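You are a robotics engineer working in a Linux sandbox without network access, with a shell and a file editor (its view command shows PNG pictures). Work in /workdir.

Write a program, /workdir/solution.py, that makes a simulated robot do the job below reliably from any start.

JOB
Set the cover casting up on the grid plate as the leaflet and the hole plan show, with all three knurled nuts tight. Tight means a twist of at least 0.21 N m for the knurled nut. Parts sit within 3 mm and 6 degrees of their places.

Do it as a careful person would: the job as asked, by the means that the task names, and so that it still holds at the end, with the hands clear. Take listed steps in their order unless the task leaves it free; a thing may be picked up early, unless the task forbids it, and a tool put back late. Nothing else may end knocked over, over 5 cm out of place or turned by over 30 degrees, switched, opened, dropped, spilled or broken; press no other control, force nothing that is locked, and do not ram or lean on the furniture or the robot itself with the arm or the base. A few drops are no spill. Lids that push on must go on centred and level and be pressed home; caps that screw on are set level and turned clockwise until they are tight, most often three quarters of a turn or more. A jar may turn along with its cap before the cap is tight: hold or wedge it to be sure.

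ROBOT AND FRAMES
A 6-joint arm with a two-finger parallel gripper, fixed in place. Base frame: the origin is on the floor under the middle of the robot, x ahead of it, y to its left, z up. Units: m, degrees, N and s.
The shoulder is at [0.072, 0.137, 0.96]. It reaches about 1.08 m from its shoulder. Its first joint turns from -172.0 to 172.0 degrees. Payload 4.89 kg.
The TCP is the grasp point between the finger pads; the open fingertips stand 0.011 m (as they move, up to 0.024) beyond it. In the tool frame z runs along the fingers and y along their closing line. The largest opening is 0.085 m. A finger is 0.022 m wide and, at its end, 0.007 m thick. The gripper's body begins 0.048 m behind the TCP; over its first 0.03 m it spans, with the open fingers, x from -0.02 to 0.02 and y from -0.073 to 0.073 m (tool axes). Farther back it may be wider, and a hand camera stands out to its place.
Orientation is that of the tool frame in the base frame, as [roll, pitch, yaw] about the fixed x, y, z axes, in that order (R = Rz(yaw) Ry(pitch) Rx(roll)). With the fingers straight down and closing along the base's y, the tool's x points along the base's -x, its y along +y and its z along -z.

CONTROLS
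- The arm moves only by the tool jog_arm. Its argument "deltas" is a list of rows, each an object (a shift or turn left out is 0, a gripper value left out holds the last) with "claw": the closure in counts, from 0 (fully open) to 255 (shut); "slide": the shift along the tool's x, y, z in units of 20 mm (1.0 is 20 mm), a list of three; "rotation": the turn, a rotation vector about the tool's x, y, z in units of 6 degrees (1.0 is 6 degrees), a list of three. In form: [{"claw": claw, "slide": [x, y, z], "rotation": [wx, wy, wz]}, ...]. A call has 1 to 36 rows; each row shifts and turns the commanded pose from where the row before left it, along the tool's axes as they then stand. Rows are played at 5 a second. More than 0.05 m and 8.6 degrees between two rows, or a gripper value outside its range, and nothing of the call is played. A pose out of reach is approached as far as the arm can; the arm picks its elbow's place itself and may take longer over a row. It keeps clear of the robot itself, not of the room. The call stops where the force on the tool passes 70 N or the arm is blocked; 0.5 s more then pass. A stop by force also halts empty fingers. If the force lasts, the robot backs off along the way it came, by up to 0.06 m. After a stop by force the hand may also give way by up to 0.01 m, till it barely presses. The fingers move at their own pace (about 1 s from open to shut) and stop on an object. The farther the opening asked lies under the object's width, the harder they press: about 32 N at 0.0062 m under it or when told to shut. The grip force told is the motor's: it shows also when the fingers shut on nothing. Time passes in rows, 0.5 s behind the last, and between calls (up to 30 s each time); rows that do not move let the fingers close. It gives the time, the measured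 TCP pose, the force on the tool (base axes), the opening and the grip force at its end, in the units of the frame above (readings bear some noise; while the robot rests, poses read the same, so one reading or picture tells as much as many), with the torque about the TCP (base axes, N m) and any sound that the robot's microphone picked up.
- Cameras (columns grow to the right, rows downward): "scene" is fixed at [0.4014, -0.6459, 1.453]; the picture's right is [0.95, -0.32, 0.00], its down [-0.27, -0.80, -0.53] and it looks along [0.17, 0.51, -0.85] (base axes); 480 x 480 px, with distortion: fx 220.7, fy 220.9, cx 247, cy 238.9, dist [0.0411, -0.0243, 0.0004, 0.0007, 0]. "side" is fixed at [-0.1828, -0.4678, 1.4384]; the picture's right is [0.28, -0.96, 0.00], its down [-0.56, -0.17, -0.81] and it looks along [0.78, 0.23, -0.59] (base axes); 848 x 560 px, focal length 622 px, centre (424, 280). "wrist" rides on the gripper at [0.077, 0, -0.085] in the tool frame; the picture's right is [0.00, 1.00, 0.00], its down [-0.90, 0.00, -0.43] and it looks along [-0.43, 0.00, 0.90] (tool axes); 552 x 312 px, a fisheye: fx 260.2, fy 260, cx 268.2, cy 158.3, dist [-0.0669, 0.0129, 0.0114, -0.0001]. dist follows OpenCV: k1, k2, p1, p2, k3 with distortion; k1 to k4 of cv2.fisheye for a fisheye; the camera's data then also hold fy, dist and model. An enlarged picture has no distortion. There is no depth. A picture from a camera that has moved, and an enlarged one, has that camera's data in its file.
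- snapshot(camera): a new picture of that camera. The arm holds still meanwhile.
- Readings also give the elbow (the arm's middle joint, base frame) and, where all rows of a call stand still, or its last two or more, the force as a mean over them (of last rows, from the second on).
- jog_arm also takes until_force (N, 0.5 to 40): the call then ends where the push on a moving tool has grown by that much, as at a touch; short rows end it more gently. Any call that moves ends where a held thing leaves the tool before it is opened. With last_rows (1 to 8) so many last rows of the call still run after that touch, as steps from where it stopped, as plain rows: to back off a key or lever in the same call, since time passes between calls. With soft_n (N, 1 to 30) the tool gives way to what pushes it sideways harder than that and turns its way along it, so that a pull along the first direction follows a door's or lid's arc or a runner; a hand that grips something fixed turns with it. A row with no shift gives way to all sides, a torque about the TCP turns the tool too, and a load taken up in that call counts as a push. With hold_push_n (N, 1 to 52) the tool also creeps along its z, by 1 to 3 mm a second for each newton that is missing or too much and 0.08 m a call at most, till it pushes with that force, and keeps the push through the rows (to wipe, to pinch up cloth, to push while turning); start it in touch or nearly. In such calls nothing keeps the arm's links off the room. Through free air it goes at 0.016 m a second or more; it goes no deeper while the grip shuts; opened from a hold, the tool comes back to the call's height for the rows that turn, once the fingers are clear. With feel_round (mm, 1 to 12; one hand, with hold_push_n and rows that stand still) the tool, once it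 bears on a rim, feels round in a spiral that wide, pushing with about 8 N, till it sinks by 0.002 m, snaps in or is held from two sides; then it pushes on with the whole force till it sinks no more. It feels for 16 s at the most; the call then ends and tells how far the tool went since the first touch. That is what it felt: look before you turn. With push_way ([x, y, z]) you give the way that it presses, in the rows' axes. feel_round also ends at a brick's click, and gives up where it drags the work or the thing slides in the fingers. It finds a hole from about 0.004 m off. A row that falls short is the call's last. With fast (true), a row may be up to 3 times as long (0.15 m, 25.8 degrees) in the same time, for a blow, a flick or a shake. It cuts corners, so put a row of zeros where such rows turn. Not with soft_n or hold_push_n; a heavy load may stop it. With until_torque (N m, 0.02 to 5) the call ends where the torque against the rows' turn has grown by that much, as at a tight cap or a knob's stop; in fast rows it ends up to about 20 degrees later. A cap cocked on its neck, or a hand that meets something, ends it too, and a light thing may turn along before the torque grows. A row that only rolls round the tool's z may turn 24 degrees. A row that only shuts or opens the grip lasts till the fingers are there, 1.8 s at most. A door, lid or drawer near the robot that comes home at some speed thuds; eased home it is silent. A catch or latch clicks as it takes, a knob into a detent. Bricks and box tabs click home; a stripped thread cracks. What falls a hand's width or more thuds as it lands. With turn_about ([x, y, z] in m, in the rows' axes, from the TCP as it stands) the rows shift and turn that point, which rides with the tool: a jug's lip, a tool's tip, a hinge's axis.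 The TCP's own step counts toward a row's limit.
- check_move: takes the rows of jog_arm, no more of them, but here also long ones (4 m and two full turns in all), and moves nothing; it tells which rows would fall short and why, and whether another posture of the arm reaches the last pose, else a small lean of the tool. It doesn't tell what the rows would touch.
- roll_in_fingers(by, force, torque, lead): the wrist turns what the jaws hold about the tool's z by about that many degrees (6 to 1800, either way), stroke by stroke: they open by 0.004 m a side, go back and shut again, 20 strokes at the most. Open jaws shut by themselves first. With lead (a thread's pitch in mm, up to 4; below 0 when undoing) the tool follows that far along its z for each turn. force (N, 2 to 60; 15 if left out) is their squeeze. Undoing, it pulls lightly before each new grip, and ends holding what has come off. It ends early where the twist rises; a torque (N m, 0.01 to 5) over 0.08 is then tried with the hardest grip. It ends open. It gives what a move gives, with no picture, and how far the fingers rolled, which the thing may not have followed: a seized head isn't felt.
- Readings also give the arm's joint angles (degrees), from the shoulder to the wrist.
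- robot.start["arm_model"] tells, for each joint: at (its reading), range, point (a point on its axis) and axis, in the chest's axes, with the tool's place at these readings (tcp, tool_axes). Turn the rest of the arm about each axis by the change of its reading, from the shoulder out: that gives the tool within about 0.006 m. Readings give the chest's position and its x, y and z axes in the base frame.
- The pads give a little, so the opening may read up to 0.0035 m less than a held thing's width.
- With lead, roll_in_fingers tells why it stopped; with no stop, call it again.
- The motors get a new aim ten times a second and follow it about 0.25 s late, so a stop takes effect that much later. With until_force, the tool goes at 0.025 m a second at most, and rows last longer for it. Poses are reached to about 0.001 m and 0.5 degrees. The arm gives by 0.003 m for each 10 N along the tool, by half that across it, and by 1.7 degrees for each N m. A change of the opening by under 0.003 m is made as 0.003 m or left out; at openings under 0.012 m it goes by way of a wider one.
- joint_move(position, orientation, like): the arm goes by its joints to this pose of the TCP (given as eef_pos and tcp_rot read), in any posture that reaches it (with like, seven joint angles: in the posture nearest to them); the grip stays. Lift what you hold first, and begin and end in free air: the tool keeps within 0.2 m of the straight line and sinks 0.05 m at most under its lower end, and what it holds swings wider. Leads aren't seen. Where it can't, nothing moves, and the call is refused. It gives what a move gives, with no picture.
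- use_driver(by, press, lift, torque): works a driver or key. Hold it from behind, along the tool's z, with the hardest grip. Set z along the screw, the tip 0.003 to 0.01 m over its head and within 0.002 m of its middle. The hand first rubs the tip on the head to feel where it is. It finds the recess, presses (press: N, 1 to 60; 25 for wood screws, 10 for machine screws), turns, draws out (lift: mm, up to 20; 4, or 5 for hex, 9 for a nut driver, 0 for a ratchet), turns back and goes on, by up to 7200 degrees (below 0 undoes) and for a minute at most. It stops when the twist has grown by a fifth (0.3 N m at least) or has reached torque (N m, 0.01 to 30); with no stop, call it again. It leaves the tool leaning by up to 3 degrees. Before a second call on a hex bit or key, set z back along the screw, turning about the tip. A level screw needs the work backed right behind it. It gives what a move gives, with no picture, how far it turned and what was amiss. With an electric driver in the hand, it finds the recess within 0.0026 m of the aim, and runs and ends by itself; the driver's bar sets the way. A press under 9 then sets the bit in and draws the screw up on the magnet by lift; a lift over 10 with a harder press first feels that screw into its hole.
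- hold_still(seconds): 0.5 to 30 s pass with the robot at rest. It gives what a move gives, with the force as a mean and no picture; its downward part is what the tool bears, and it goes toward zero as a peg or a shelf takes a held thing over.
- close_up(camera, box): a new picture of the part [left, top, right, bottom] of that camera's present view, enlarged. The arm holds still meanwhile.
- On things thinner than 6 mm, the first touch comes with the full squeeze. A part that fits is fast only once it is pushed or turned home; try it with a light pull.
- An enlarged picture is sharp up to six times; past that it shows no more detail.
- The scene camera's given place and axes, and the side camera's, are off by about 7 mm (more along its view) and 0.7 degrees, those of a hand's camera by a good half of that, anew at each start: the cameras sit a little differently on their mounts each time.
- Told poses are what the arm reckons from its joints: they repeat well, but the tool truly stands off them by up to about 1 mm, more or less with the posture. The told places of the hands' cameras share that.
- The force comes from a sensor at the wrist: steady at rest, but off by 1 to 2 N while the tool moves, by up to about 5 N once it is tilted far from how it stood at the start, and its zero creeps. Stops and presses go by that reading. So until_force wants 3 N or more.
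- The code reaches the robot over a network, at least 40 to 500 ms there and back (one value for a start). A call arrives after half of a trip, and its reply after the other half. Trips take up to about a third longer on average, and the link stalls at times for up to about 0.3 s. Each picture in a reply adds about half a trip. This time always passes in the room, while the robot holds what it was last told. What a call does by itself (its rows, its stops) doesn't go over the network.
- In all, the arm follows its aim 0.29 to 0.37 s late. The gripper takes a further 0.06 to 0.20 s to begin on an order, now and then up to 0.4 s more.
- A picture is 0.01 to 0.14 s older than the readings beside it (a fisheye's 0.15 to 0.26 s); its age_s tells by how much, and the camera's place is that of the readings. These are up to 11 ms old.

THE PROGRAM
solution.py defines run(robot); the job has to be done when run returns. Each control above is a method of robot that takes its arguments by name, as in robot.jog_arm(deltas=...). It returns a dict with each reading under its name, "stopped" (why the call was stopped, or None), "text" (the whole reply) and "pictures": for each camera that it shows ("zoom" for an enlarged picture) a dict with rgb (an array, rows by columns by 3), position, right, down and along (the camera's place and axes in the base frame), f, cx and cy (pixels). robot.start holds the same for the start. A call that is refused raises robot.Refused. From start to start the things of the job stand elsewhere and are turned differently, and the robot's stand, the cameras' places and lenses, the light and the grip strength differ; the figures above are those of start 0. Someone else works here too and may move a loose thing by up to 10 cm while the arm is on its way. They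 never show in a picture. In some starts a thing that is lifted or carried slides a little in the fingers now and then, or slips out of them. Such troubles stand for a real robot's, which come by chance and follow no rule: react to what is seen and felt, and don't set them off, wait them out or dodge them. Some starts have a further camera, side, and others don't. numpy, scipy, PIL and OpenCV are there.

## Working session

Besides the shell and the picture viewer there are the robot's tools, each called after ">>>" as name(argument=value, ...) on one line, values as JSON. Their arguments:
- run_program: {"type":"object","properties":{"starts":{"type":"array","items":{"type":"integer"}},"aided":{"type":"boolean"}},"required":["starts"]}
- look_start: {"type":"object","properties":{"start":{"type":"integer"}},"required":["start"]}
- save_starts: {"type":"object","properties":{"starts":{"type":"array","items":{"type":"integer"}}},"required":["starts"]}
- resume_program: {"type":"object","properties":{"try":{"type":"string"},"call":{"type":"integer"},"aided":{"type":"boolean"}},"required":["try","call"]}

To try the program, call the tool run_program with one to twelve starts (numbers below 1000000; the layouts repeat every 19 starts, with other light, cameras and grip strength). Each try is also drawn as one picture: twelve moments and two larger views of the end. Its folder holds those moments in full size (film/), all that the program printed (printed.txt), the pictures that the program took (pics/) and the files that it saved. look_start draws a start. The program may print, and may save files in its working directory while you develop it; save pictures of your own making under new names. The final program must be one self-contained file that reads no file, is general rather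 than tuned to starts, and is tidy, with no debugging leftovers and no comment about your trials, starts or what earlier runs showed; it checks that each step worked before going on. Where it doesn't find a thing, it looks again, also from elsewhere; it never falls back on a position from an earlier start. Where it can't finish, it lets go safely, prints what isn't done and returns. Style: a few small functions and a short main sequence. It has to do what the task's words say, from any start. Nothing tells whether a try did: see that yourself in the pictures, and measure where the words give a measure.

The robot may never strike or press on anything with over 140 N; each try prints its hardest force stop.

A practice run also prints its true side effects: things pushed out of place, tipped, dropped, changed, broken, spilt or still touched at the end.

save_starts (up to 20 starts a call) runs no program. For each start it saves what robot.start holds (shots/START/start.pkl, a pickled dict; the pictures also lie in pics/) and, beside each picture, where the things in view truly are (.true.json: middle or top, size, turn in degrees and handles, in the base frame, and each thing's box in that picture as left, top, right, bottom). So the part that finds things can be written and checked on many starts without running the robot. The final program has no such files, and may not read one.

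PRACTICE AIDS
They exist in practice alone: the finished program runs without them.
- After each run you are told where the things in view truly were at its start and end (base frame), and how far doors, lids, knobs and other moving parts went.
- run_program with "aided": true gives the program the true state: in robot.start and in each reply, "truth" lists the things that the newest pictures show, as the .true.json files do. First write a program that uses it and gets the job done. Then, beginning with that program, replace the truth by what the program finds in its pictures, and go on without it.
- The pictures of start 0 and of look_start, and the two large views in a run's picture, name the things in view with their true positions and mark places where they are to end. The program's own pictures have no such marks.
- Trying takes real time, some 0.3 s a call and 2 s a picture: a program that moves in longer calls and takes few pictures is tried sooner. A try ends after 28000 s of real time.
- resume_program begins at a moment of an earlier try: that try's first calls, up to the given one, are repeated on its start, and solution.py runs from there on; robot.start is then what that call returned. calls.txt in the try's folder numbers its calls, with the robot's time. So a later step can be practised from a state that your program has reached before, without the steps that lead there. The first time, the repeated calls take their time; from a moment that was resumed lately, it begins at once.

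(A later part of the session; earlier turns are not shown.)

```bash
cd /workdir/dev; cat p1_geometry.py p2_shapes.py p3_arm.py
```

```text
"""Sets the cover casting up on the grid plate, as the set-up sheet and the hole plan show.

Everything is found with the wrist camera, by fitting the parts' known shapes to its pictures.
Poses are 4x4 matrices in the base frame; lengths are in metres and angles in degrees.
"""
from contextlib import suppress
from dataclasses import dataclass, field
from functools import cached_property
from itertools import product

import cv2
import numpy as np
from scipy.spatial import ConvexHull, cKDTree
from scipy.spatial.transform import Rotation

MM = 0.001
UP = np.array([0.0, 0.0, 1.0])


class Trouble(Exception):
    """A step did not work out."""


# ---------------------------------------------------------------- poses

def frame(rotation=np.eye(3), position=(0, 0, 0)):
    pose = np.eye(4)
    pose[:3, :3], pose[:3, 3] = rotation, position
    return pose


def shift(x=0.0, y=0.0, z=0.0):
    return frame(position=(x, y, z))


def turn(x=0.0, y=0.0, z=0.0):
    return frame(Rotation.from_rotvec([x, y, z], degrees=True).as_matrix())


def nudge(step):
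    """The pose of a small step: three shifts in mm and a rotation vector in degrees."""
    return frame(cv2.Rodrigues(np.radians(step[3:6]))[0], np.multiply(step[:3], MM))


def inverse(pose):
    return frame(pose[:3, :3].T, -pose[:3, :3].T @ pose[:3, 3])


def apply(pose, points):
    return np.asarray(points) @ pose[:3, :3].T + pose[:3, 3]


def raised(pose, height):
    return shift(z=height) @ pose


def unit(vectors):
    return vectors / (np.linalg.norm(vectors, axis=-1, keepdims=True) + 1e-12)


def rotation_vector(pose):
    return Rotation.from_matrix(pose[:3, :3]).as_rotvec(degrees=True)


def heading(vector):
    return np.degrees(np.arctan2(vector[1], vector[0]))


def angle(a, b):
    return np.degrees(np.arccos(np.clip(unit(np.asarray(a)) @ unit(np.asarray(b)), -1, 1)))


def tilt_of(pose):
    """0 for upright, 90 for lying, 180 for on its head."""
    return 90 * round(angle(pose[:3, 2], UP) / 90)


def wrapped(degrees):
    return (degrees + 180) % 360 - 180


def alike(a, b, distance, degrees):
    return np.linalg.norm((a - b)[:3, 3]) < distance and np.linalg.norm(rotation_vector(inverse(a) @ b)) < degrees


def fingers_down(yaw):
    """The tool pointing down, with its camera looking out along the given heading."""
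    return turn(z=yaw) @ turn(y=180)


# ---------------------------------------------------------------- shapes (given in mm)

def ring(radius, z, x=0, y=0):
    steps = np.radians(np.arange(0, 360, 10))
    return np.column_stack([x + radius * np.cos(steps), y + radius * np.sin(steps), np.full(36, z)]) * MM


def lathe(*profile, x=0, y=0):
    """A convex turned piece, from (height, radius) pairs."""
    return np.vstack([ring(radius, z, x, y) for z, radius in profile])


def block(xs, ys, zs):
    return np.array(list(product(xs, ys, zs))) * MM


@dataclass
class Shape:
    """What a thing looks like and the room it takes, as convex pieces."""
    colour: str
    pieces: list                                 # of that colour
    blinds: list = field(default_factory=list)   # of other looks, hiding some of the outline
    bulk: list = field(default_factory=list)     # only in the way
    holes: list = field(default_factory=list)    # rims of dark holes, open upward
    tops: list = field(default_factory=list)     # rims of flat faces that look up,
    feet: list = field(default_factory=list)     # and of those that look down

    @cached_property
    def solids(self):
        return [piece for piece in self.pieces + self.blinds + self.bulk if np.ptp(piece, axis=0).min() > 0]

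    @cached_property
    def corners(self):
        return np.vstack(self.solids)

    @cached_property
    def middle(self):
        return (self.corners.min(0) + self.corners.max(0)) / 2

    @cached_property
    def radius(self):
        return np.linalg.norm(self.corners - self.middle, axis=1).max()

    @cached_property
    def core(self):
        """A box just inside the first piece."""
        return np.array([[self.solids[0].min(0) + MM, self.solids[0].max(0) - MM]])

    @cached_property
    def faces(self):
        return [ConvexHull(piece).equations for piece in self.solids]

    @cached_property
    def skin(self):
        """Points all over the surface, for clearance checks."""
        clouds = []
        for piece in self.solids:
            cell = np.clip(np.ptp(piece, axis=0).max() / 50, 2.5 * MM, 8 * MM)
            for a, b, c in piece[ConvexHull(piece).simplices]:
                shares = np.linspace(0, 1, int(np.linalg.norm([b - a, c - a, c - b], axis=1).max() / cell * 1.5) + 2)
                s, t = (grid.reshape(-1, 1) for grid in np.meshgrid(shares, shares))
                points = a + s * (1 - t) * (b - a) + s * t * (c - a)
                clouds.append((np.round(points / cell), points))
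        cells, points = (np.vstack(column) for column in zip(*clouds))
        outermost = np.argsort(-np.linalg.norm(points - self.middle, axis=1))
        return points[outermost][np.unique(cells[outermost], axis=0, return_index=True)[1]]


PITCH = 40
PLATE_HEIGHT = 22 * MM
STUDS = ("B1", "F1", "D4")
HOLES = [column + row for column in "ABCDEFG" for row in "12345" if column + row not in STUDS]


def grid_place(name):
    """Where a hole of the plan lies on the plate, in mm."""
    return dict(x=(ord(name[0]) - ord("D")) * PITCH, y=(int(name[1]) - 3) * PITCH)


def card(width):
    """A card that leans back over its foot."""
    face, foot = (np.vstack([block((-width / 2, width / 2), (y,), (z,)) for y, z in ((0, 0), end)])
                  for end in ((150, 260), (190, 0)))
    return Shape("pale", [np.vstack([face, face + [0, MM, 0]]), foot], bulk=[np.vstack([face, foot])])


def rounded_square(half, corner, *heights):
    centres = product((corner - half, half - corner), repeat=2)
    return np.vstack([ring(corner, z, x, y) for x, y in centres for z in heights])


SPIGOT = lathe((0, 4.6), (1.5, 5.5), (12, 5.5))
BALL = lathe(*[(45 - 8 * np.cos(a), 8 * np.sin(a)) for a in np.radians(np.arange(10, 180, 20))])
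RIB = np.vstack([block((19,), (-2, 2), (10, 25)), block((42,), (-2, 2), (10,))])
SHAPES = {
    "plate": Shape("pale", [], holes=[ring(6, 0, **grid_place(name)) for name in HOLES],
                   bulk=[block((-145, 145), (-105, 105), (-22, 0))]
                   + [block((145 * side, 166 * side), (-11, 11), (-22, -17)) for side in (-1, 1)]
                   + [lathe((-17, 5), (-14, 5), x=156 * side) for side in (-1, 1)]
                   + [lathe((0, 7.5), (6, 7.5), **grid_place(name)) for name in STUDS]
                   + [lathe((0, 4), (58, 4), **grid_place(name)) for name in STUDS]),
    "sheet": card(420),
    "plan": card(300),
    "rack": Shape("pale", [block((-80, 80), (-85, 85), (18,))], bulk=[block((-80, 80), (-85, 85), (0, 18))]),
    "holder": Shape("navy", [block((-70, 70), (-22, 22), (0, 3)), block((-68, 68), (-7, 7), (3, 12))]),
    "casting": Shape("pale", [rounded_square(53, 9, 10)],
                     bulk=[rounded_square(53, 9, 0, 10), lathe((10, 20), (32, 20))] + [apply(turn(z=yaw), RIB) for yaw in (45, 180, 270)],
                     holes=[ring(5.8, 10, -40, 40), ring(5.8, 10, 40, 0), ring(13, 32)]),
    "washer": Shape("pale", [ring(11.7, 7)], bulk=[lathe((0, 12), (7, 12))], tops=[ring(11.3, 7), ring(5.25, 7)]),
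    "clamp": Shape("dark", [np.vstack([block((-51, 26), (-11, 11), (0, 12)), block((47,), (-11, 11), (0, 5))])],
                   holes=[ring(4.8, 12), ring(4.6, 12, x=-40)]),
    "nut": Shape("brass", [lathe((0, 9), (5, 9)), lathe((5, 14.4), (18, 14.4))],
                 holes=[ring(4.3, 18)], feet=[ring(4.3, 0), ring(9, 0)]),
    "button": Shape("dark", [SPIGOT, lathe((12, 9.5), (12.5, 10), (31, 10), (32, 9))],
                    tops=[ring(9, 32)], feet=[ring(4.6, 0), ring(9.5, 12)]),
    "dowel": Shape("brass", [SPIGOT, lathe((12, 8.5), (12.5, 9), (27.5, 9), (28, 8.5)), lathe((28, 5), (41, 5), (47, 2.3))]),
    "heel": Shape("blue", [SPIGOT, lathe((12, 8.5), (12.5, 9), (41.5, 9), (42, 8.5)), lathe((42, 3.5), (45.5, 3.5), (48, 2))]),
    "ball": Shape("red", [SPIGOT, lathe((12, 8.5), (12.5, 9), (26, 9), (29.5, 3.5)), lathe((29, 3.5), (38, 3.5))], blinds=[BALL]),
}


def tip_depth(opening):
    """How far the fingertips stand beyond the TCP."""
    return np.sqrt(0.057 ** 2 - (opening / 2 - 0.005) ** 2) - 0.0328


def hand_boxes(opening):
    """The hand as boxes [low corner, high corner] in the tool frame; the camera comes last."""
    half, tip = opening / 2 / MM, tip_depth(opening) / MM
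    finger = [((-11, half, tip - 38), (11, half + 7.5, tip)),
              ((-8, half, tip - 38), (8, half + 13.5, tip - 4)),
              ((-14, half, tip - 55), (14, half + 32, tip - 37)),
              ((-20, half * 0.6, -92), (20, max(half + 32, 66), tip - 50))]
    mirrored = [((x0, -y1, z0), (x1, -y0, z1)) for (x0, y0, z0), (x1, y1, z1) in finger]
    body = [((-20, -42, -92), (20, 42, -48)), ((-38, -38, -200), (38, 38, -88)),
            ((-57, -16, -122), (-30, 16, -78)), ((30, -14, -125), (99, 14, -78))]
    return np.array(finger + mirrored + body) * MM


# ---------------------------------------------------------------- the arm

PAUSE = [{"slide": [0, 0, 0]}] * 2


class Arm:
    """Straight moves to absolute poses, and what the arm can reach."""

    def __init__(self, robot):
        self.robot, self.reading = robot, robot.start
        model = robot.start["arm_model"]
        points = np.array(model["point"]) + robot.start["chest position"]
        across = np.array(model["axis"][1])
        self.shoulder = points[0]
        self.side_step = (points[5] - points[0]) @ across
        self.links = [np.linalg.norm(np.cross(points[b] - points[a], across)) for a, b in ((1, 3), (3, 4))]
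        self.wrist_link = np.linalg.norm(np.cross(points[6] - points[5], model["axis"][6]))
        self.hand_length = (np.array(model["tcp"]) - model["point"][5]) @ np.array(model["axis"][6])

    @property
    def pose(self):
        rotation = Rotation.from_euler("xyz", self.reading["tcp_rot"], degrees=True)
        return frame(rotation.as_matrix(), self.reading["eef_pos"])

    @property
    def opening(self):
        return self.reading["gripper_width"]

    @property
    def gripping(self):
        return self.reading["grip_force"] > 5 and self.opening > 0.008

    def grips(self, width):
        return self.gripping and -4.5 * MM < self.opening - width < 2 * MM

    def posture(self, pose):
        """The base and tool joint angles and the places of the wrist's joints; None out of reach."""
        outer = pose[:3, 3] - self.hand_length * pose[:3, 2]
        radius = np.linalg.norm((outer - self.shoulder)[:2])
        if radius < 2 * self.side_step:
            return None
        base = heading(outer - self.shoulder) - np.degrees(np.arcsin(self.side_step / radius))
        ahead, across = turn(z=base)[:3, :2].T
        link = np.cross(pose[:3, 2], across)
        if np.linalg.norm(link) < 0.4:
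            return None
        link = unit(link)
        inner = outer - self.wrist_link * link
        span = inner - self.shoulder - self.side_step * across
        roll = heading([-link @ pose[:3, 0], link @ pose[:3, 1]])
        if span @ ahead < 0.24 or np.linalg.norm(span) > sum(self.links) - 0.015:
            return None
        return base, roll, np.array([outer, inner, inner - self.side_step * across])

    def reaches(self, pose):
        posture = self.posture(pose)
        return posture is not None and abs(posture[1]) < 165

    def within_reach(self, pose):
        """The pose, drawn toward the arm's working range if it lies outside."""
        for _ in range(40):
            if self.posture(pose) is None:
                out = (pose[:3, 3] - self.shoulder)[:2]
                pose = shift(*unit(out) * np.sign(0.6 - np.linalg.norm(out)) * 0.01) @ pose
        return pose

    def lean_and_yaw(self, pose):
        """Splits a pose into its lean from upright and a yaw that the tool's joint can follow."""
        lean = unit(np.cross(-UP, pose[:3, 2])) * angle(-UP, pose[:3, 2])
        yaw = heading(-(turn(*-lean) @ pose)[:3, 0])
        bearing = heading(pose[:3, 3] - self.shoulder)
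        base, roll = (self.posture(pose) or (bearing - 12, wrapped(bearing - 12 - yaw)))[:2]
        return np.r_[lean, base - roll + wrapped(yaw - base + roll)]

    def path(self, poses, stride=0.045):
        """The poses, with as many between them as the rows of a move need."""
        path = [poses[0]]
        for start, goal in zip(poses, poses[1:]):
            way, a, b = (goal - start)[:3, 3], self.lean_and_yaw(start), self.lean_and_yaw(goal)
            swing = np.linalg.norm(b[:3] - a[:3]) + abs(b[3] - a[3])
            count = int(max(np.linalg.norm(way) / stride, swing / 8)) + 1
            for share in np.arange(1, count + 1) / count:
                mix = a + share * (b - a)
                path.append(shift(*start[:3, 3] + share * way) @ turn(*mix[:3]) @ fingers_down(mix[3]))
        return path

    def rows(self, poses, stride):
        path = self.path([self.pose, *poses], stride)
        steps = [inverse(a) @ b for a, b in zip(path, path[1:])]
        return [{"slide": (step[:3, 3] / 0.02).tolist(), "rotation": (rotation_vector(step) / 6).tolist()} for step in steps]

    def jog(self, rows, **options):
        """Plays the rows, and tells why they were stopped, if they were."""
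        for first in range(0, len(rows), 36):
            self.reading = self.robot.jog_arm(deltas=rows[first:first + 36], **options)
            if self.reading["stopped"]:
                return self.reading["stopped"]
        return None

    def move(self, *poses, stride=0.045, opening=None):
        """Moves through free air by way of the poses, and comes to rest at the last."""
        rows = self.rows(poses, stride) + PAUSE
        if opening is not None:
            rows[0]["claw"] = claw_counts(opening)
        stopped = self.jog(rows)
        if stopped or not alike(self.pose, poses[-1], 0.015, 4):
            raise Trouble(stopped or "a move fell short")

    def feel_to(self, pose, force, stride=1.5 * MM):
        """Moves slowly toward the pose; tells whether a touch ended the move."""
        return self.jog(self.rows([pose], stride) + PAUSE, until_force=force) is not None

    def roll(self, degrees, **options):
        """Turns what the fingers are round by up to that much; gives how far it went and why it stopped."""
        rolled, stopped = 0, ""
        while not stopped and rolled < abs(degrees) - 30:
            self.reading = self.robot.roll_in_fingers(by=float(np.sign(degrees) * min(abs(degrees) - rolled, 1800)), **options)
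            rolled, stopped = rolled + max(abs(self.reading["fingers rolled"]), 90), self.reading["stopped"] or ""
        return rolled, stopped

    def set_opening(self, opening):
        self.jog([{"claw": claw_counts(opening)}])


def claw_counts(opening):
    return int(np.interp(opening, [0, 0.0103, 0.0423, 0.0644, 0.085], [255, 224, 128, 64, 0]))
```

```bash
cd /workdir/dev; cat p4_view.py p5_fit.py p6_plate.py
```

```text
# ---------------------------------------------------------------- pictures

class View:
    """An undistorted picture of the wrist camera, with the place it was taken from."""

    def __init__(self, picture, eye):
        self.raw, self.eye, self.f = picture["rgb"], eye, picture["f"]
        self.centre = np.array([picture["cx"], picture["cy"]]) - 0.5
        self.told = camera_pose(picture)
        self.hand, self.opening = self.told @ inverse(eye.mount), eye.arm.opening

    @property
    def pose(self):
        return self.told @ self.eye.correction

    def project(self, points, pose=None):
        pose = self.pose if pose is None else pose
        local = (points - pose[:3, 3]) @ pose[:3, :3]
        return self.f * local[..., :2] / np.maximum(local[..., 2:], 0.01) + self.centre

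    def at_height(self, pixels, height):
        """Where the rays of the pixels meet a level plane."""
        flat = (np.asarray(pixels, float) - self.centre) / self.f
        rays = np.concatenate([flat, np.ones_like(flat[..., :1])], -1) @ self.pose[:3, :3].T
        return self.pose[:3, 3] + rays * (height - self.pose[2, 3]) / np.minimum(rays[..., 2:], -0.02)

    def pixel_size(self, point):
        return max((point - self.pose[:3, 3]) @ self.pose[:3, 2], 0.05) / self.f

    def has_near(self, point, radius):
        """Whether the picture may show anything within that radius of the point."""
        half = np.array(self.raw.shape[1::-1]) / 2
        return (abs(self.project(point) - half) < half + radius / self.pixel_size(point)).all()

    def shows(self, points, against_hand=False):
        """Which points are in the picture, not hidden, and (if so asked) not seen against the hand."""
        pixels = self.project(points)
        shown = ((pixels > 3) & (pixels < np.array(self.raw.shape[1::-1]) - 4)).all(-1)
        hand = self.hand, hand_boxes(self.opening)[:-1], np.inf if against_hand else 0.98
        for pose, boxes, share in [hand] + [(thing.pose, thing.shape.core, 1) for thing in self.eye.screens]:
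            origin = (self.pose[:3, 3] - pose[:3, 3]) @ pose[:3, :3]
            cuts = (boxes - origin) / ((points - self.pose[:3, 3]) @ pose[:3, :3] + 1e-9)[:, None, None]
            enter, leave = cuts.min(-2).max(-1), cuts.max(-2).min(-1)
            shown &= ~((enter < leave) & (enter > 0) & (enter < share)).any(-1)
        return shown

    def cover(self, pieces, margin=1):
        """A mask of the pixels that these convex pieces take."""
        mask = np.zeros(self.raw.shape[:2], np.uint8)
        for piece in pieces:
            cv2.fillConvexPoly(mask, cv2.convexHull(np.round(self.project(piece)).astype(np.int32)), 1)
        return cv2.dilate(mask, np.ones((2 * margin + 1,) * 2, np.uint8)).astype(np.float32)

    @cached_property
    def clear(self):
        """1 where the picture shows the room, 0 where it shows the hand."""
        boxes = hand_boxes(self.opening)[:9]
        return 1 - self.cover([apply(self.hand, list(product(*box.T))) for box in boxes], 3)

    @cached_property
    def rgb(self):
        return cv2.GaussianBlur(self.raw.astype(np.float32), None, 0.7) * self.eye.balance

    @cached_property
    def grey(self):
        return self.rgb.mean(2)

    @cached_property
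    def colours(self):
        """For each colour of the job's things, how much each pixel looks like it (0 to 1)."""
        red, green, blue = np.log(self.rgb + 10).transpose(2, 0, 1)
        warm, gold, cold = red - green, green - blue, blue - red
        neutral = ramp(abs(cold), 0.27, 0.13) * ramp(abs(gold - warm), 0.25, 0.15)
        wood = ramp(abs(cold + 0.36), 0.2, 0.13) * ramp(abs(gold - warm), 0.18, 0.1) * ramp(self.grey, 35, 50)
        plenty = (wood > 0.5).mean() > 0.08
        level = np.median(self.grey[wood > 0.5]) if plenty else 0.5 * np.percentile(self.grey, 80)
        bright = ramp(self.grey / level, 0.95, 1.25)
        black = ramp(self.grey / level, 0.5, 0.3) * ramp(abs(gold - warm), 0.25, 0.15) * ramp(cold, 0.27, 0.13)
        return {"wood": wood, "pale": neutral * bright, "dark": np.maximum(neutral * (1 - bright), black),
                "brass": ramp(gold - warm, 0.1, 0.26) * ramp(-cold, 0.05, 0.2), "red": ramp(warm - gold, 0.2, 0.5),
                "blue": ramp(cold, -0.05, 0.25) * ramp(-warm, 0.0, 0.14),
                "navy": ramp(cold, 0.05, 0.25) * ramp(-warm, 0.25, 0.15)}


def ramp(values, none, full):
    return np.clip((values - none) / (full - none), 0, 1)


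def camera_pose(picture):
    axes = np.column_stack([picture["right"], picture["down"], picture["along"]])
    return frame(Rotation.from_matrix(axes).as_matrix(), picture["position"])


def sample(image, pixels, outside=0.0):
    """The image's values at an array of pixel places."""
    flat = np.clip(pixels, -9, 9999).reshape(-1, 2).astype(np.float32)
    padded = np.concatenate([flat, np.zeros((-len(flat) % 512, 2), np.float32)]).reshape(-1, 512, 2)
    values = cv2.remap(image, padded, None, cv2.INTER_LINEAR, borderValue=(outside,) * 4)
    return values.reshape(-1, *image.shape[2:])[:len(flat)].reshape(pixels.shape[:-1] + image.shape[2:])


class Eye:
    """The wrist camera: how it sits on the hand, and enlarged pictures of places in the room."""

    def __init__(self, arm):
        self.arm, self.lens = arm, arm.robot.start["pictures"]["wrist"]
        self.mount = inverse(arm.pose) @ camera_pose(self.lens)
        self.correction = np.eye(4)
        self.balance = np.ones(3, np.float32)
        self.screens = []   # known things that hide others

    def shoot(self, point, radius):
        """A picture of about that radius round the point."""
        local = apply(inverse(self.arm.pose @ self.mount), point)
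        off_axis = np.radians(angle(local, UP))
        spread = off_axis * (1 + self.lens["dist"][0] * off_axis ** 2)
        middle = self.lens["f"] * spread * unit(local[:2]) + [self.lens["cx"], self.lens["cy"]]
        half = self.lens["f"] * np.arctan(radius / np.linalg.norm(local)) * 0.95
        size = np.array(self.lens["rgb"].shape[1::-1])
        low, high = np.clip(middle - half, 0, size - 40), np.clip(middle + half, 40, size)
        reply = self.arm.robot.close_up(camera="wrist", box=[int(edge) for edge in (*low, *high)])
        return View(reply["pictures"]["zoom"], self)

    def aimed(self, point, distance, attitude):
        """The tool pose of that attitude which has the point on the camera's axis."""
        seen = apply(attitude @ self.mount, [0, 0, distance]) - attitude[:3, 3]
        return frame(attitude[:3, :3], point - seen)


# ---------------------------------------------------------------- fitting shapes to pictures

SIDE, HOLE, FACE = range(3)   # the sorts of edge


def rim(points, view, spacing):
    """Evenly spread points of a convex piece's outline, their outward normals in the picture, and its polygon."""
    pixels = view.project(points)
    order = cv2.convexHull(pixels.astype(np.float32), returnPoints=False).ravel()
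    order = np.append(order, order[0])
    sides = np.diff(pixels[order], axis=0)
    walked = np.append(0, np.cumsum(np.linalg.norm(sides, axis=1)))
    stops = np.linspace(0, walked[-1], int(np.clip(walked[-1] / spacing, 12, 150)), endpoint=False) + 1e-6
    normals = unit(sides)[:, ::-1] * [1, -1]
    spread = np.column_stack([np.interp(stops, walked, axis) for axis in points[order].T])
    side = np.clip(np.searchsorted(walked, stops) - 1, 0, len(sides) - 1)
    return spread, normals[side], (normals, (normals * pixels[order[:-1]]).sum(1))


def outline(shape, pose, view, spacing=1.5 * MM):
    """The edges of a shape: points, their normals in the picture, and their sorts."""
    size = view.pixel_size(apply(pose, shape.middle))
    spacing = max(spacing / size, 2)
    solids = [rim(apply(pose, piece), view, spacing) for piece in shape.pieces + shape.blinds]
    found = [(np.zeros((0, 3)), np.zeros((0, 2)), np.zeros(0, int))]
    for (points, normals, _), sort in zip(solids, [SIDE] * len(shape.pieces) + [FACE] * len(shape.blinds)):
        probes = view.project(points) + normals * (0.5 + 0.5 * MM / size)
        free = np.ones(len(points), bool)
        for _, _, polygon in solids:
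            free &= (probes @ polygon[0].T > polygon[1]).any(1)
        found.append((points[free], normals[free], np.full(free.sum(), sort)))
    for rims, facing, sort in ((shape.holes, 1, HOLE), (shape.tops, 1, FACE), (shape.feet, -1, FACE)):
        if angle(facing * pose[:3, 2], view.pose[:3, 3] - pose[:3, 3]) < 70:
            for points, normals, _ in (rim(apply(pose, circle), view, spacing) for circle in rims):
                found.append((points, -normals, np.full(len(points), sort)))
    return [np.concatenate(column) for column in zip(*found)]


@dataclass
class Edges:
    """Points of a shape (in its own frame) and the picture's edges that were found for them."""
    view: View
    points: np.ndarray
    normals: np.ndarray
    pixels: np.ndarray
    sorts: np.ndarray
    pixel_size: float
    sought: int

    def misses(self, pose, camera=None, swell=np.zeros(3)):
        """How far off the edges are, in units of their noise, if each sort is seen swollen by so many mm."""
        gaps = self.view.project(apply(pose, self.points), camera) - self.pixels
        return ((gaps * self.normals).sum(1) * self.pixel_size / MM + swell[self.sorts]) / (0.35 * self.pixel_size / MM + 0.1)


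def find_edges(shape, pose, view, search):
    """Looks across the outline for the step from the shape's colour to something else."""
    points, normals, sorts = outline(shape, pose, view)
    shown = view.shows(points, against_hand=shape.colour == "dark")
    points, normals, sorts = points[shown], normals[shown], sorts[shown, None]
    size = view.pixel_size(apply(pose, shape.middle))
    reach, gap = int(search / size + 2.5), int(max(1.1 * MM / size, 2))
    pixels = view.project(points)
    if len(points) == 0:
        return Edges(view, points, normals, pixels, sorts[:, 0], size, 0)
    lines = pixels[:, None] + np.arange(-reach - gap, reach + gap + 1)[:, None] * normals[:, None]
    rgb, like = sample(view.rgb, lines), sample(view.colours[shape.colour], lines)
    step = (rgb[:, :-2] - rgb[:, 2:])[:, gap - 1:gap + 2 * reach]
    into_hole = np.maximum(step.mean(2), 0) * np.sqrt(3)
    plausible = {"pale": 0.4, "dark": 0.4 * (step.mean(2) < 0)}.get(shape.colour, 0)
    trust = np.clip(2 * (like[:, :-2 * gap] - like[:, 2 * gap:]), plausible * like[:, :-2 * gap], 1)
    strength = np.where(sorts == HOLE, into_hole, np.linalg.norm(step, axis=2) * np.where(sorts == SIDE, trust, 1))
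    strength *= np.exp(-0.5 * (np.arange(-reach, reach + 1) / reach) ** 2)
    best = strength[:, 1:-1].argmax(1) + 1
    before, peak, after = (strength[np.arange(len(best)), best + k] for k in (-1, 0, 1))
    good = (peak > 5) & (peak >= before) & (peak >= after)
    offset = best - reach + 0.5 * (after - before) / np.maximum(2 * peak - before - after, 1e-6)
    return Edges(view, apply(inverse(pose), points[good]), normals[good], (pixels + offset[:, None] * normals)[good],
                 sorts[good, 0], size, len(points))


def robust_step(misses, step, slack, spread, worth=40):
    """The step that explains the edges best, with outliers set aside and slack as its prior."""
    for _ in range(4):
        errors = misses(step)
        slopes = np.column_stack([(misses(step + 0.01 * axis) - errors) / 0.01 for axis in np.eye(len(step))])
        weights = min(1, worth / max(len(errors), 1)) / (1 + (errors / spread) ** 2)
        normal = slopes.T @ (slopes * weights[:, None]) + np.diag(1 / slack ** 2)
        step = step - np.linalg.solve(normal, slopes.T @ (errors * weights) + step / slack ** 2)
    return step


def fit(shape, pose, views, slack, search=4 * MM, axes=np.eye(4)):
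    """Refines a pose; slack is how far it may be off (mm, degrees) along and about the given axes,
    and, if it goes on, by how much the three sorts of edge may be seen swollen.

    Returns the pose and the share of its outline that the pictures bear out.
    """
    views = [view for view in views if view.has_near(apply(pose, shape.middle), shape.radius)] or views[:1]
    pivot = frame(axes[:3, :3], apply(pose, shape.middle))
    rest = inverse(pivot) @ pose
    step, slack = np.zeros(len(slack)), np.array(slack, float)
    for reach, spread in ((search, 8), (search * 0.7, 5), (search * 0.4, 3), (1 * MM, 1.5), (0.7 * MM, 1.5)):
        edges = [find_edges(shape, pivot @ nudge(step) @ rest, view, reach) for view in views]

        def misses(trial):
            moved = pivot @ nudge(trial) @ rest
            return np.concatenate([edge.misses(moved, swell=np.append(trial[6:], [0, 0, 0])) for edge in edges])

        step = robust_step(misses, step, slack, spread)
    return pivot @ nudge(step) @ rest, (abs(misses(step)) < 3).sum() / max(sum(edge.sought for edge in edges), 20)


def match(shape, pose, views, images, cell, span):
    """Slides a shape over a level grid of places; gives the best likeness (0 to 1) and its pose."""
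    steps = np.arange(-span, span + 1) * cell
    offsets = np.array([(x, y, 0) for x in steps for y in steps])
    contrast, seen, full = np.zeros(len(offsets)), np.zeros(len(offsets)), 1
    for view, like in zip(views, images):
        if not view.has_near(apply(pose, shape.middle), shape.radius + span * cell):
            continue
        points, normals, sorts = outline(shape, pose, view, spacing=shape.radius / 6)
        points, normals = points[sorts == SIDE], normals[sorts == SIDE] * cell / view.pixel_size(apply(pose, shape.middle))
        if len(points) == 0 or not view.shows(np.vstack([points + corner for corner in offsets[[0, span, -1]]])).any():
            continue
        pixels = view.project(points + offsets[:, None])
        clear = sample(view.clear, pixels)
        for depth in (0.75, 2):
            contrast += (clear * (sample(like, pixels - depth * normals) - sample(like, pixels + depth * normals))).sum(1) / 2
        seen, full = seen + clear.sum(1), max(full, len(points))
    scores = contrast / np.maximum(seen, 0.7 * full)
    return scores.max(), shift(*offsets[scores.argmax()]) @ pose


# ---------------------------------------------------------------- the plate, and the camera's seat on the hand

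USUAL_BENCH = 0.74


def level_grid(centre, cell, columns, rows):
    """A grid of points in the xy plane of a pose."""
    xs, ys = (np.arange(-count, count + 1) * cell for count in (columns, rows))
    return apply(centre, np.stack(np.broadcast_arrays(xs[None], ys[:, None], 0.0), -1))


def dark_spots(view, height):
    """The places of hole-sized dark spots on a level plane."""
    plane = level_grid(shift(*view.at_height(view.centre, height)), 2 * MM, 300, 300)
    flat = sample(view.grey, view.project(plane))
    around = cv2.medianBlur(np.minimum(flat, 255).astype(np.uint8), 13) + np.float32(8)
    darkness = 1 - cv2.GaussianBlur(flat, None, 1.2) / around
    return plane[(darkness == cv2.dilate(darkness, np.ones((9, 9)))) & (darkness > 0.25) & (around > 70)]


def plate_in(view):
    """The rough pose of the grid plate, or of the plate turned about, if the view shows its holes."""
    spots = dark_spots(view, USUAL_BENCH + PLATE_HEIGHT)
    tree, pattern = cKDTree(spots), np.array([hole.mean(0) for hole in SHAPES["plate"].holes])
    best, most = None, 22
    for a, b in tree.query_pairs(2.3 * PITCH * MM):
        for way in (spots[b] - spots[a], spots[a] - spots[b]):
            scale = np.linalg.norm(way) / (2 * PITCH * MM)
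            if scale < 0.85:
                continue
            middle, origin = (spots[a] + spots[b]) / 2, view.pose[:3, 3]
            gaps, _ = tree.query(apply(shift(*middle) @ turn(z=heading(way)), pattern * scale))
            count = np.exp(-(gaps / 0.008) ** 2).sum()
            if count > most:
                best, most = shift(*origin + (middle - origin) / scale) @ turn(z=heading(way)), count
    return best


def plate_fitted(view):
    """The pose of the plate from one close view; the studs tell which way round it lies."""
    rough = plate_in(view)
    if rough is None:
        return None
    fits = [fit(SHAPES["plate"], rough @ turn(z=half), [view], (5, 5, 10, 0.5, 0.5, 3), 5 * MM) for half in (0, 180)]
    pose, quality = max(fits, key=lambda result: result[1])
    return pose if quality > 0.6 else None


def find_plate(arm, eye):
    """Looks round from above until the plate is seen, then from close by."""
    base = arm.posture(arm.pose)[0]
    for radius, bearing in product((0.5, 0.65), sorted([base, -80, -45, -10, 25, 60], key=lambda b: abs(b - base))):
        pose = shift(*arm.shoulder[:2]) @ turn(z=bearing) @ shift(radius, arm.side_step, USUAL_BENCH + 0.38) @ fingers_down(0)
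        arm.move(pose)
        rough = plate_in(eye.shoot(apply(pose @ eye.mount, [0, 0, 0.5]), 0.45))
        if rough is not None:
            ahead = rough[:3, 1] * np.sign(rough[:3, 1] @ (rough[:3, 3] - arm.shoulder))
            arm.move(arm.within_reach(eye.aimed(rough[:3, 3], 0.33, fingers_down(heading(ahead)))))
            plate = plate_fitted(eye.shoot(rough[:3, 3], 0.18))
            if plate is not None:
                return plate
    raise Trouble("the grid plate was not found")


def solve_mount(eye, plate, views):
    """Finds the camera's true seat and the plate's pose from views of its holes."""
    step, slack = np.zeros(12), np.array([9, 9, 9, 0.1, 0.1, 3] + [4, 4, 4, 0.5, 0.5, 0.5])
    plate = shift(*plate[:3, 3]) @ turn(z=heading(plate[:3, 0]))
    own = [fit(SHAPES["plate"], plate, [view], (9, 9, 9, 0.5, 0.5, 1), 6 * MM)[0] for view in views]
    edges = [find_edges(SHAPES["plate"], pose, view, 1 * MM) for pose, view in zip(own, views)]

    def misses(trial):
        return np.concatenate([edge.misses(plate @ nudge(trial), edge.view.told @ nudge(trial[6:])) for edge in edges])

    for spread in (30, 5, 2):
        step = robust_step(misses, step, slack, spread, worth=2000)
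    if np.median(abs(misses(step))) > 1.5:
        raise Trouble("the views of the plate do not agree")
    eye.correction = nudge(step[6:])
    return plate @ nudge(step)


def set_white(eye, view, plate):
    """Takes the bare plate for grey."""
    colours = sample(view.raw.astype(np.float32), view.project(level_grid(plate, 5 * MM, 26, 18))).reshape(-1, 3)
    colours = colours[(colours.min(1) > 90) & (colours.max(1) < 248)]
    if len(colours) > 50:
        eye.balance = np.median(colours.mean(1, keepdims=True) / colours, axis=0)
```

```bash
cd /workdir/dev; cat p7_bench.py p8_grips.py
```

```text
# ---------------------------------------------------------------- what stands on the bench

FURNITURE = {"sheet": 1, "plan": 1, "rack": 1, "holder": 1}
PARTS = {"casting": 1, "washer": 3, "clamp": 3, "nut": 3, "heel": 3, "dowel": 2, "ball": 1, "button": 3}
COUNTS = {**FURNITURE, **PARTS}
SEARCHES = (*FURNITURE, "casting", "washer", "clamp", "nut dowel", "heel", "ball", "button")
CARDS = ("sheet", "plan")
PEGS = ("button", "dowel", "heel", "ball")
ROUND = PEGS + ("washer", "nut")
BROAD = ("plate", "rack", "casting", "clamp")


@dataclass(eq=False)
class Thing:
    kind: str
    pose: np.ndarray
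    loose: bool = False

    @property
    def shape(self):
        return SHAPES[self.kind]

    @property
    def middle(self):
        return apply(self.pose, self.shape.middle)

    @property
    def tilt(self):
        return tilt_of(self.pose)

    @property
    def upset(self):
        """Whether it has to be turned over before it can be set in its place."""
        return self.tilt > (90 if self.kind in PEGS else 0)

    @property
    def solids(self):
        return [apply(self.pose, piece) for piece in self.shape.solids]

    @property
    def skin(self):
        return apply(self.pose, self.shape.skin)

    def depth_of(self, points):
        """How deep the deepest of the points lies inside this thing; below 0 if all are outside."""
        local = apply(inverse(self.pose), points)
        return max(-(local @ faces[:, :3].T + faces[:, 3]).max(1).min() for faces in self.shape.faces)


def rest_attitudes(kind):
    """The ways in which a thing may lie on a level face."""
    if kind in PEGS + ("nut",):
        on_head = [turn(y=180)] * (kind in ("button", "nut"))
        return [np.eye(4), *on_head] + [turn(z=yaw) @ turn(y=90) for yaw in range(0, 360, 20)]
    yaws = {"sheet": range(-40, 41, 5), "plan": range(-40, 41, 5), "rack": range(0, 180, 10),
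            "casting": range(0, 90, 10), "holder": range(0, 180, 10), "clamp": range(0, 180, 10)}
    return [turn(z=yaw) for yaw in yaws.get(kind, [0])]


def refit(kind, pose, views):
    """Fits a resting thing to the views, leaving it only the freedom that it has."""
    if kind in CARDS:
        return fit(SHAPES[kind], pose, views, (20, 20, 0.1, 0.1, 0.1, 5), 12 * MM)
    if tilt_of(pose) == 90:
        return fit(SHAPES[kind], pose, views, (5, 5, 1.5 if len(views) > 1 else 0.3, 3, 3, 10))
    return fit(SHAPES[kind], pose, views, (5, 5, 0.3, 0.1, 0.1, 0.1 if kind in ROUND else 8))


def fit_held(kind, pose, view, pitches):
    """Fits a part in the fingers: as it was thought to sit, unless it is seen much better slid down or pitched."""
    shape, pads = SHAPES[kind], view.hand @ shift(z=0.01)
    slack = (1.2, 1, 1, 0.5, 1.2, 0.1 if kind in ROUND else 1, 0.3, 0.3, 0.6)
    guesses = [pose] + [raised(pose, -drop * MM) for drop in (3, 6, 9)]
    guesses += [pads @ turn(y=pitch) @ inverse(pads) @ pose for pitch in pitches]
    fits = [fit(shape, guess, [view], slack, axes=view.hand) for guess in guesses]
    moves = [(apply(found, shape.middle) - apply(guess, shape.middle)) @ view.hand[:3, [0, 2]] / MM
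             for guess, (found, _) in zip(guesses, fits)]
    merits = [quality - 0.02 * move @ move - 0.08 * (guess is not pose) for guess, (_, quality), move in zip(guesses, fits, moves)]
    return fits[np.argmax(merits)]


def right_way_round(kind, pose, views):
    """Fits a thing that was matched by its outline; the holes tell which way round it lies."""
    middle = shift(*SHAPES[kind].middle[:2])
    ways = {"casting": (0, 90, 180, 270), "clamp": (0, 180)}.get(kind, [0])
    return max((refit(kind, pose @ middle @ turn(z=way) @ inverse(middle), views) for way in ways), key=lambda result: result[1])


class Bench:
    """The things that have been found, and the search for the others."""

    def __init__(self, plate, eye):
        self.plate, self.height, self.eye = plate, plate[2, 3] - PLATE_HEIGHT, eye
        self.things = [Thing("plate", plate)]
        self.failures = []   # tool poses at which something went wrong
        self.top = self.grid = None

    def note_screens(self):
        self.eye.screens = [thing for thing in self.things if not thing.loose and thing.kind in BROAD]

    def supports(self, point):
        """The heights of the faces that may carry a thing at this point."""
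        skin = np.vstack([thing.skin for thing in self.things if not thing.loose and thing.kind not in CARDS])
        tops = skin[np.linalg.norm((skin - point)[:, :2], axis=1) < 6 * MM, 2]
        return {self.height, tops.max(initial=self.height)}

    def resting(self, kind, attitude, point, floor):
        """The pose of a thing that rests on that floor with its middle over the point."""
        shape, turned = SHAPES[kind], frame(self.plate[:3, :3]) @ attitude
        lowest = apply(turned, shape.corners)[:, 2].min()
        return shift(*(point - apply(turned, shape.middle))[:2], floor - lowest) @ turned

    def has_room(self, thing, instead_of=None):
        return all(other.depth_of(thing.skin) < 3 * MM for other in self.things if other is not instead_of)

    def unexplained(self, view, colour):
        """How much each pixel has that colour, though no known thing accounts for it."""
        known = [thing for thing in self.things if thing.shape.colour == colour or thing.kind in CARDS]
        return view.colours[colour] * (1 - view.cover([solid for thing in known for solid in thing.solids]))

    def mosaic(self, views, images, height):
        """The images laid over each other on a plane at that height over the bench, and its points."""
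        grid = level_grid(raised(self.plate, height - PLATE_HEIGHT), 2 * MM, 320, 150)
        total, seen = 0, 0
        for view, image in zip(views, images):
            pixels = view.project(grid)
            total, seen = total + sample(image * view.clear, pixels), seen + sample(view.clear, pixels)
        return total / np.maximum(seen, 1), grid

    def find_top(self, views):
        """Marks the bench's top, as far as the views show its wood."""
        wood, self.grid = self.mosaic(views, [view.colours["wood"] for view in views], 0)
        points = cv2.findNonZero(cv2.erode(np.uint8(wood > 0.6), np.ones((9, 9))))
        self.top = cv2.fillConvexPoly(np.zeros(wood.shape, np.uint8), cv2.convexHull(points), 1)

    def seeds(self, kind, views, images):
        """Places on the bench where the images show a patch that may be such a thing."""
        if kind in CARDS:
            return apply(self.plate, [(x, 0.28, 0) for x in (-0.3, -0.1, 0.1, 0.3)])
        likeness, grid = self.mosaic(views, images, 15 * MM)
        width = np.ptp(SHAPES[kind].corners, axis=0)[:2].min() / (2 * MM)
        likeness = cv2.GaussianBlur(likeness, None, width / 3.5) * self.top
        window = np.ones((int(SHAPES[kind].radius / (3 * MM)) | 1,) * 2)
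        peaks = (likeness == cv2.dilate(likeness, window)) & (likeness > 0.2)
        return grid[peaks][np.argsort(-likeness[peaks])[:12]]

    def candidates(self, kind, seed, views, images):
        """The likeliest ways in which such a thing may lie near the seed, each with the quality of its fit."""
        shape = SHAPES[kind]
        cell = np.clip(shape.radius / 18, 2 * MM, 10 * MM)
        span = {"sheet": 10, "plan": 10, "clamp": 14, "holder": 14}.get(kind, 5)
        floors = self.supports(seed) if kind in PARTS else [self.height]
        matches = [match(shape, self.resting(kind, attitude, seed, floor), views, images, cell, span)
                   for attitude, floor in product(rest_attitudes(kind), floors)]
        matches.sort(key=lambda result: -result[0])
        likely = [pose for score, pose in matches if score > max(0.2, 0.7 * matches[0][0])]
        fits = [right_way_round(kind, pose, views)
                for tilt in (0, 90, 180) for pose in [pose for pose in likely if tilt_of(pose) == tilt][:2]]
        return [(Thing(kind, pose, kind in PARTS), quality) for pose, quality in fits]

    def missing(self, kinds):
        return [kind for kind in kinds if sum(thing.kind == kind for thing in self.things) < COUNTS[kind]]

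    def merit(self, thing, quality, views, images):
        """How likely a candidate is, by its fit and by the colour that it would account for."""
        if thing.kind not in CARDS and not self.has_room(thing):
            return 0
        likeness, _ = match(thing.shape, thing.pose, views, images, np.clip(thing.shape.radius / 25, 1.5 * MM, 10 * MM), 0)
        return quality * likeness * (0.85 if thing.upset else 1)

    def find(self, kinds, views):
        """Adds the missing things of some kinds of one colour, the likeliest first."""
        found = None
        while self.missing(kinds):
            images = [self.unexplained(view, SHAPES[kinds[0]].colour) for view in views]
            found = found or [pair for kind in self.missing(kinds) for seed in self.seeds(kind, views, images)
                              for pair in self.candidates(kind, seed, views, images)]
            merits = [self.merit(*pair, views, images) if pair[0].kind in self.missing(kinds) else 0 for pair in found]
            if max(merits, default=0) < 0.15:
                return
            self.things.append(found[np.argmax(merits)][0])

    def take_stock(self, views):
        """Finds the loose parts anew, and any fixed thing that is still unknown."""
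        self.things = [thing for thing in self.things if not thing.loose]
        self.find_top(views)
        for kinds in SEARCHES:
            self.note_screens()
            self.find(kinds.split(), views)

    def recognise(self, thing, view):
        """Fits a thing anew to a close view; tells whether it lies as was thought. Fails if it is not there."""
        pose, quality = refit(thing.kind, thing.pose, [view])
        rivals = self.candidates(thing.kind, thing.middle, [view], [view.colours[thing.shape.colour]])
        rivals = [(rival.pose, merit) for rival, merit in rivals if merit > quality + 0.1 and self.has_room(rival, thing)]
        pose, quality = max(rivals + [(pose, quality)], key=lambda result: result[1])
        if quality < 0.45:
            raise Trouble(f"the {thing.kind} is not where it was")
        thing.pose, thought = pose, thing.pose
        return not rivals and alike(pose, thought, 6 * MM, 10)

    def loose(self, kind=None):
        return [thing for thing in self.things if thing.loose and kind in (None, thing.kind)]

    def open_spots(self, thing, tilt):
        """Poses of that tilt for a thing on the roomiest parts of the bench."""
        inland = cv2.distanceTransform(np.pad(self.top, 1), cv2.DIST_L2, 5)[1:-1:5, 1:-1:5].ravel() * 2 * MM
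        points = self.grid[::5, ::5].reshape(-1, 3)
        others = np.vstack([other.skin for other in self.things if other is not thing])
        room = np.minimum(cKDTree(others[:, :2]).query(points[:, :2])[0], inland - 0.01)
        worth = np.minimum(room, thing.shape.radius + 0.04) - 0.03 * np.linalg.norm(points - self.plate[:3, 3], axis=1)
        for _ in range(4):
            best = worth.argmax()
            if room[best] > thing.shape.radius + 0.005:
                for yaw in [0] if thing.kind in ROUND and tilt != 90 else (270, 90, 240, 300, 60, 120, 0, 180, 210, 330, 30, 150):
                    yield self.resting(thing.kind, turn(z=yaw) @ turn(y=tilt), points[best], self.height)
            worth[np.linalg.norm(points - points[best], axis=1) < 0.1] = -1

    def plate_seen(self, view):
        """The plate's pose as this view has it, from the holes that nothing hides."""
        hidden = view.cover([solid for thing in self.things[1:] for solid in thing.solids], 3)
        holes = [hole for hole in SHAPES["plate"].holes if not sample(hidden, view.project(apply(self.plate, hole))).any()]
        return fit(Shape("pale", [], bulk=SHAPES["plate"].bulk, holes=holes), self.plate, [view], (2, 2, 0.2, 0.02, 0.02, 0.1), 3 * MM)


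# ---------------------------------------------------------------- choosing grips

PLAY = 7 * MM          # how much wider than a part the fingers open
PEG_BODIES = {"button": (20, 32), "dowel": (18, 28), "heel": (18, 42), "ball": (18, 26)}   # width and top, in mm


@dataclass
class Grip:
    pose: np.ndarray   # of the tool, in the part's frame
    width: float
    cost: float


def pinch(place, yaw, lean, width, cost=0.0, beyond=(0, 0, 0)):
    """A grip with the middle of the fingertips' edge at that place, or beyond it along the tool's axes (mm)."""
    pose = place @ fingers_down(yaw) @ turn(y=lean) @ shift(*np.multiply(beyond, MM)) @ shift(z=-tip_depth(width * MM))
    return Grip(pose, width * MM, cost + abs(lean) / 20)


def over(lowest, lean, x=0):
    """The place for a pinch whose leaning fingertips reach down to that height (mm)."""
    return shift(x * MM, 0, (lowest + 11 * np.sin(np.radians(abs(lean)))) * MM)


def slanted_grips(kind):
    """The grips by which a peg or a nut can be taken lying and set down upright."""
    if kind == "nut":
        return [pinch(over(2.5, lean, np.sign(lean) * -3), 0, lean, 29) for lean in (-45, 45, -38, 38, -52, 52)]
    width, top = PEG_BODIES[kind]
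    return [pinch(over(max(top - 24, 14), lean, np.sign(lean) * back), 0, lean, width)
            for size, back in ((35, 2.5), (45, 1), (55, 0)) for lean in (-size, size)]


def upright_grips(kind):
    """The grips by which a part can be set in its place."""
    if kind in PEGS:
        width, top = PEG_BODIES[kind]
        lows = {15: 0.5, max(top - 20, 15): 0, max(top - 8, 15): 1.5 if top < 40 else 0.5}
        return [pinch(over(low, lean), 0, lean, width, cost) for low, cost in lows.items() for lean in (0, -12, 12, -24, 24)
                if over(low, lean)[2, 3] < (top - 5) * MM] + slanted_grips(kind)
    if kind == "clamp":
        return [pinch(over(2, lean, x), yaw, lean, 22, abs(x) / 20)
                for x, yaw, lean in product((0, -15, 12, -30), (0, 180), (0, -15, 15, -25))]
    if kind == "casting":
        return [pinch(over(14, lean), yaw, lean, 40) for yaw, lean in product((45, 225), (0, -15, 15, -25))]
    return [pinch(over(6, 0), 0, 0, 29)] if kind == "nut" else [pinch(over(1.8, 0), 0, 0, 24)]


def lying_grips(kind):
    """The grips from above on a lying peg or nut: across it, or by its two ends."""
    width, places = (29, [11]) if kind == "nut" else (PEG_BODIES[kind][0], (PEG_BODIES[kind][1] - 4, 19, 14))
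    length = SHAPES[kind].corners[:, 2].max() / MM
    slants = [(0, 6)] + [(lean, 3) for lean in (0, -20, 20, -35, 35, -50, 50)]
    across = [pinch(shift(z=along * MM) @ turn(y=-90), yaw, lean, width, 6 - bite, (lean / 10, 0, bite))
              for along, yaw, (lean, bite) in product(places, (0, 180), slants)]
    endwise = [pinch(shift(z=length / 2 * MM) @ turn(y=-90) @ shift(y=side * MM, z=-bite * MM) @ turn(y=tilt),
                     yaw, 0, length, 7 - bite + (abs(side) + abs(tilt)) / 4)
               for side, yaw, (bite, tilt) in product((0, -4, 4, -6.5, 6.5), (90, 270), ((6, 0), (3, 0), (3, -6), (3, 6)))]
    return across + endwise


def shifting_grips(thing, tilt):
    """The grips by which a part can be moved to another spot, to rest there at that tilt."""
    kind = thing.kind
    if thing.tilt == 180:
        mirror = shift(z=(18 if kind == "nut" else 44) * MM) @ turn(y=180)
        grips = upright_grips(kind) if tilt == 180 else slanted_grips(kind)
        return [Grip(mirror @ grip.pose, grip.width, grip.cost) for grip in grips]
    if thing.tilt == 90:
        return lying_grips(kind) if tilt == 90 else slanted_grips(kind)
    if kind == "clamp":
        return upright_grips(kind) + [pinch(over(1.5 + abs(roll) * 0.38, lean, x) @ turn(x=roll), yaw, lean, 22, 3)
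                                      for x, yaw, lean, roll in product((-42, -10, 22), (0, 180), (0, -25), (0, -10, 10))]
    leaning = {"nut": (8, 29), "washer": (5, 24)}
    if kind in leaning:
        height, width = leaning[kind]
        return upright_grips(kind) + [pinch(shift(z=height * MM), 0, lean, width) for lean in (-15, -25)]
    return upright_grips(kind)


class Room:
    """How near the hand comes to what stands on the bench."""

    def __init__(self, arm, bench, without=None):
        self.arm, self.floor, self.failures = arm, bench.height, bench.failures
        points = np.vstack([thing.skin for thing in bench.things if thing is not without])
        self.points = points[np.argsort(points[:, 2])]
        self.tree = cKDTree(self.points)

    def clearance(self, pose, opening, enough=8 * MM):
        """The least gap, counted up to enough; the bulk of the hand is given a wider berth than the fingers."""
        if not self.arm.reaches(pose):
            return -1.0
        least = min(enough, self.tree.query(self.arm.posture(pose)[2])[0].min() - 0.085)
        near = self.points[np.sort(self.tree.query_ball_point(apply(pose, [0, 0, -0.07]), 0.15)).astype(int)]
        local = apply(inverse(pose), near)
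        for low, high in hand_boxes(opening):
            berth, lowest = 4 * MM * (high[2] < 0), apply(pose, list(product(*zip(low, high))))[:, 2].min()
            above = local[np.searchsorted(near[:, 2], lowest - enough - berth):]
            gaps = np.linalg.norm(np.maximum(np.maximum(low - above, above - high), 0), axis=1)
            least = min(least, gaps.min(initial=1) - berth, lowest - self.floor - berth)
            if least < 0.8 * MM:
                break
        return least

    def best_spin(self, kind, pose, grip):
        """The least costly tool pose for that grip on a part; a round part may be taken from any side."""
        best = np.inf, None
        spins = range(0, 360, 15) if kind in ROUND else [0]
        for tool in (pose @ turn(z=spin) @ grip.pose for spin in spins):
            if abs(tool[2, 1]) < 0.2 and tool[2, 2] < -0.5 and self.arm.reaches(tool):
                cost = abs(self.arm.posture(tool)[1]) / 150 + 3 * sum(alike(tool, failed, 0.01, 25) for failed in self.failures)
                sunk = tool @ shift(z=tip_depth(grip.width) - tip_depth(grip.width + PLAY))
                gap = self.clearance(sunk, grip.width + PLAY) if cost < best[0] else 0
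                if gap > 0.8 * MM and all(self.clearance(raised(tool, z), grip.width + PLAY) > 0.8 * MM for z in (0.03, 0.11)):
                    best = min(best, (cost + 6 * MM / gap - 0.75, tool), key=lambda option: option[0])
        return best


@dataclass
class Plan:
    thing: Thing
    grip: Grip
    take: np.ndarray   # the tool's poses
    put: np.ndarray
    cost: float


def plan_move(arm, bench, thing, goal, grips, origin=None):
    """The best grip that leaves room for the hand both at the thing and at its goal, or None."""
    room, best = Room(arm, bench, without=thing), None
    for grip in sorted(grips, key=lambda grip: grip.cost):
        if best and best.cost <= grip.cost + 0.5:
            break
        take_cost, take = room.best_spin(thing.kind, thing.pose if origin is None else origin, grip)
        put_cost, put = room.best_spin(thing.kind, goal, grip) if take is not None else (0, None)
        if put is not None and (best is None or grip.cost + take_cost + put_cost < best.cost):
            best = Plan(thing, grip, take, put, grip.cost + take_cost + put_cost)
    return best


def usable(room, thing, tilt):
    """The grips that have room to take a thing, to be set down at that tilt."""
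    return [grip for grip in shifting_grips(thing, tilt) if room.best_spin(thing.kind, thing.pose, grip)[1] is not None]


def plan_shift(arm, bench, thing, tilt, goal=None):
    """A plan to set a thing down at that tilt on an open spot, from which it can go on to its goal if it has one."""
    room = Room(arm, bench, without=thing)
    grips = usable(room, thing, tilt)
    for spot in bench.open_spots(thing, tilt) if grips else []:
        plan, laid = plan_move(arm, bench, thing, spot, grips), Thing(thing.kind, spot)
        if plan and (goal is None or (usable(room, laid, tilt - 90) if laid.upset
                                      else plan_move(arm, bench, thing, goal, upright_grips(thing.kind), spot))):
            return plan
    return None


def ways_round(arm, bench, kind, goal):
    """For a part that no grip brings to its goal: tries to turn it over, to lay it handily, or to move a neighbour."""
    for wanted in bench.loose(kind):
        if wanted.upset:
            yield plan_shift(arm, bench, wanted, wanted.tilt - 90, goal)
        yield plan_shift(arm, bench, wanted, wanted.tilt, goal)
    places = [thing.middle for thing in bench.loose(kind)] + [goal[:3, 3]]
    gaps = {thing: cKDTree(thing.skin).query(places)[0].min() for thing in bench.loose() if thing.kind != kind}
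    yield from (plan_shift(arm, bench, thing, thing.tilt) for thing in sorted(gaps, key=gaps.get) if gaps[thing] < 0.08)
```

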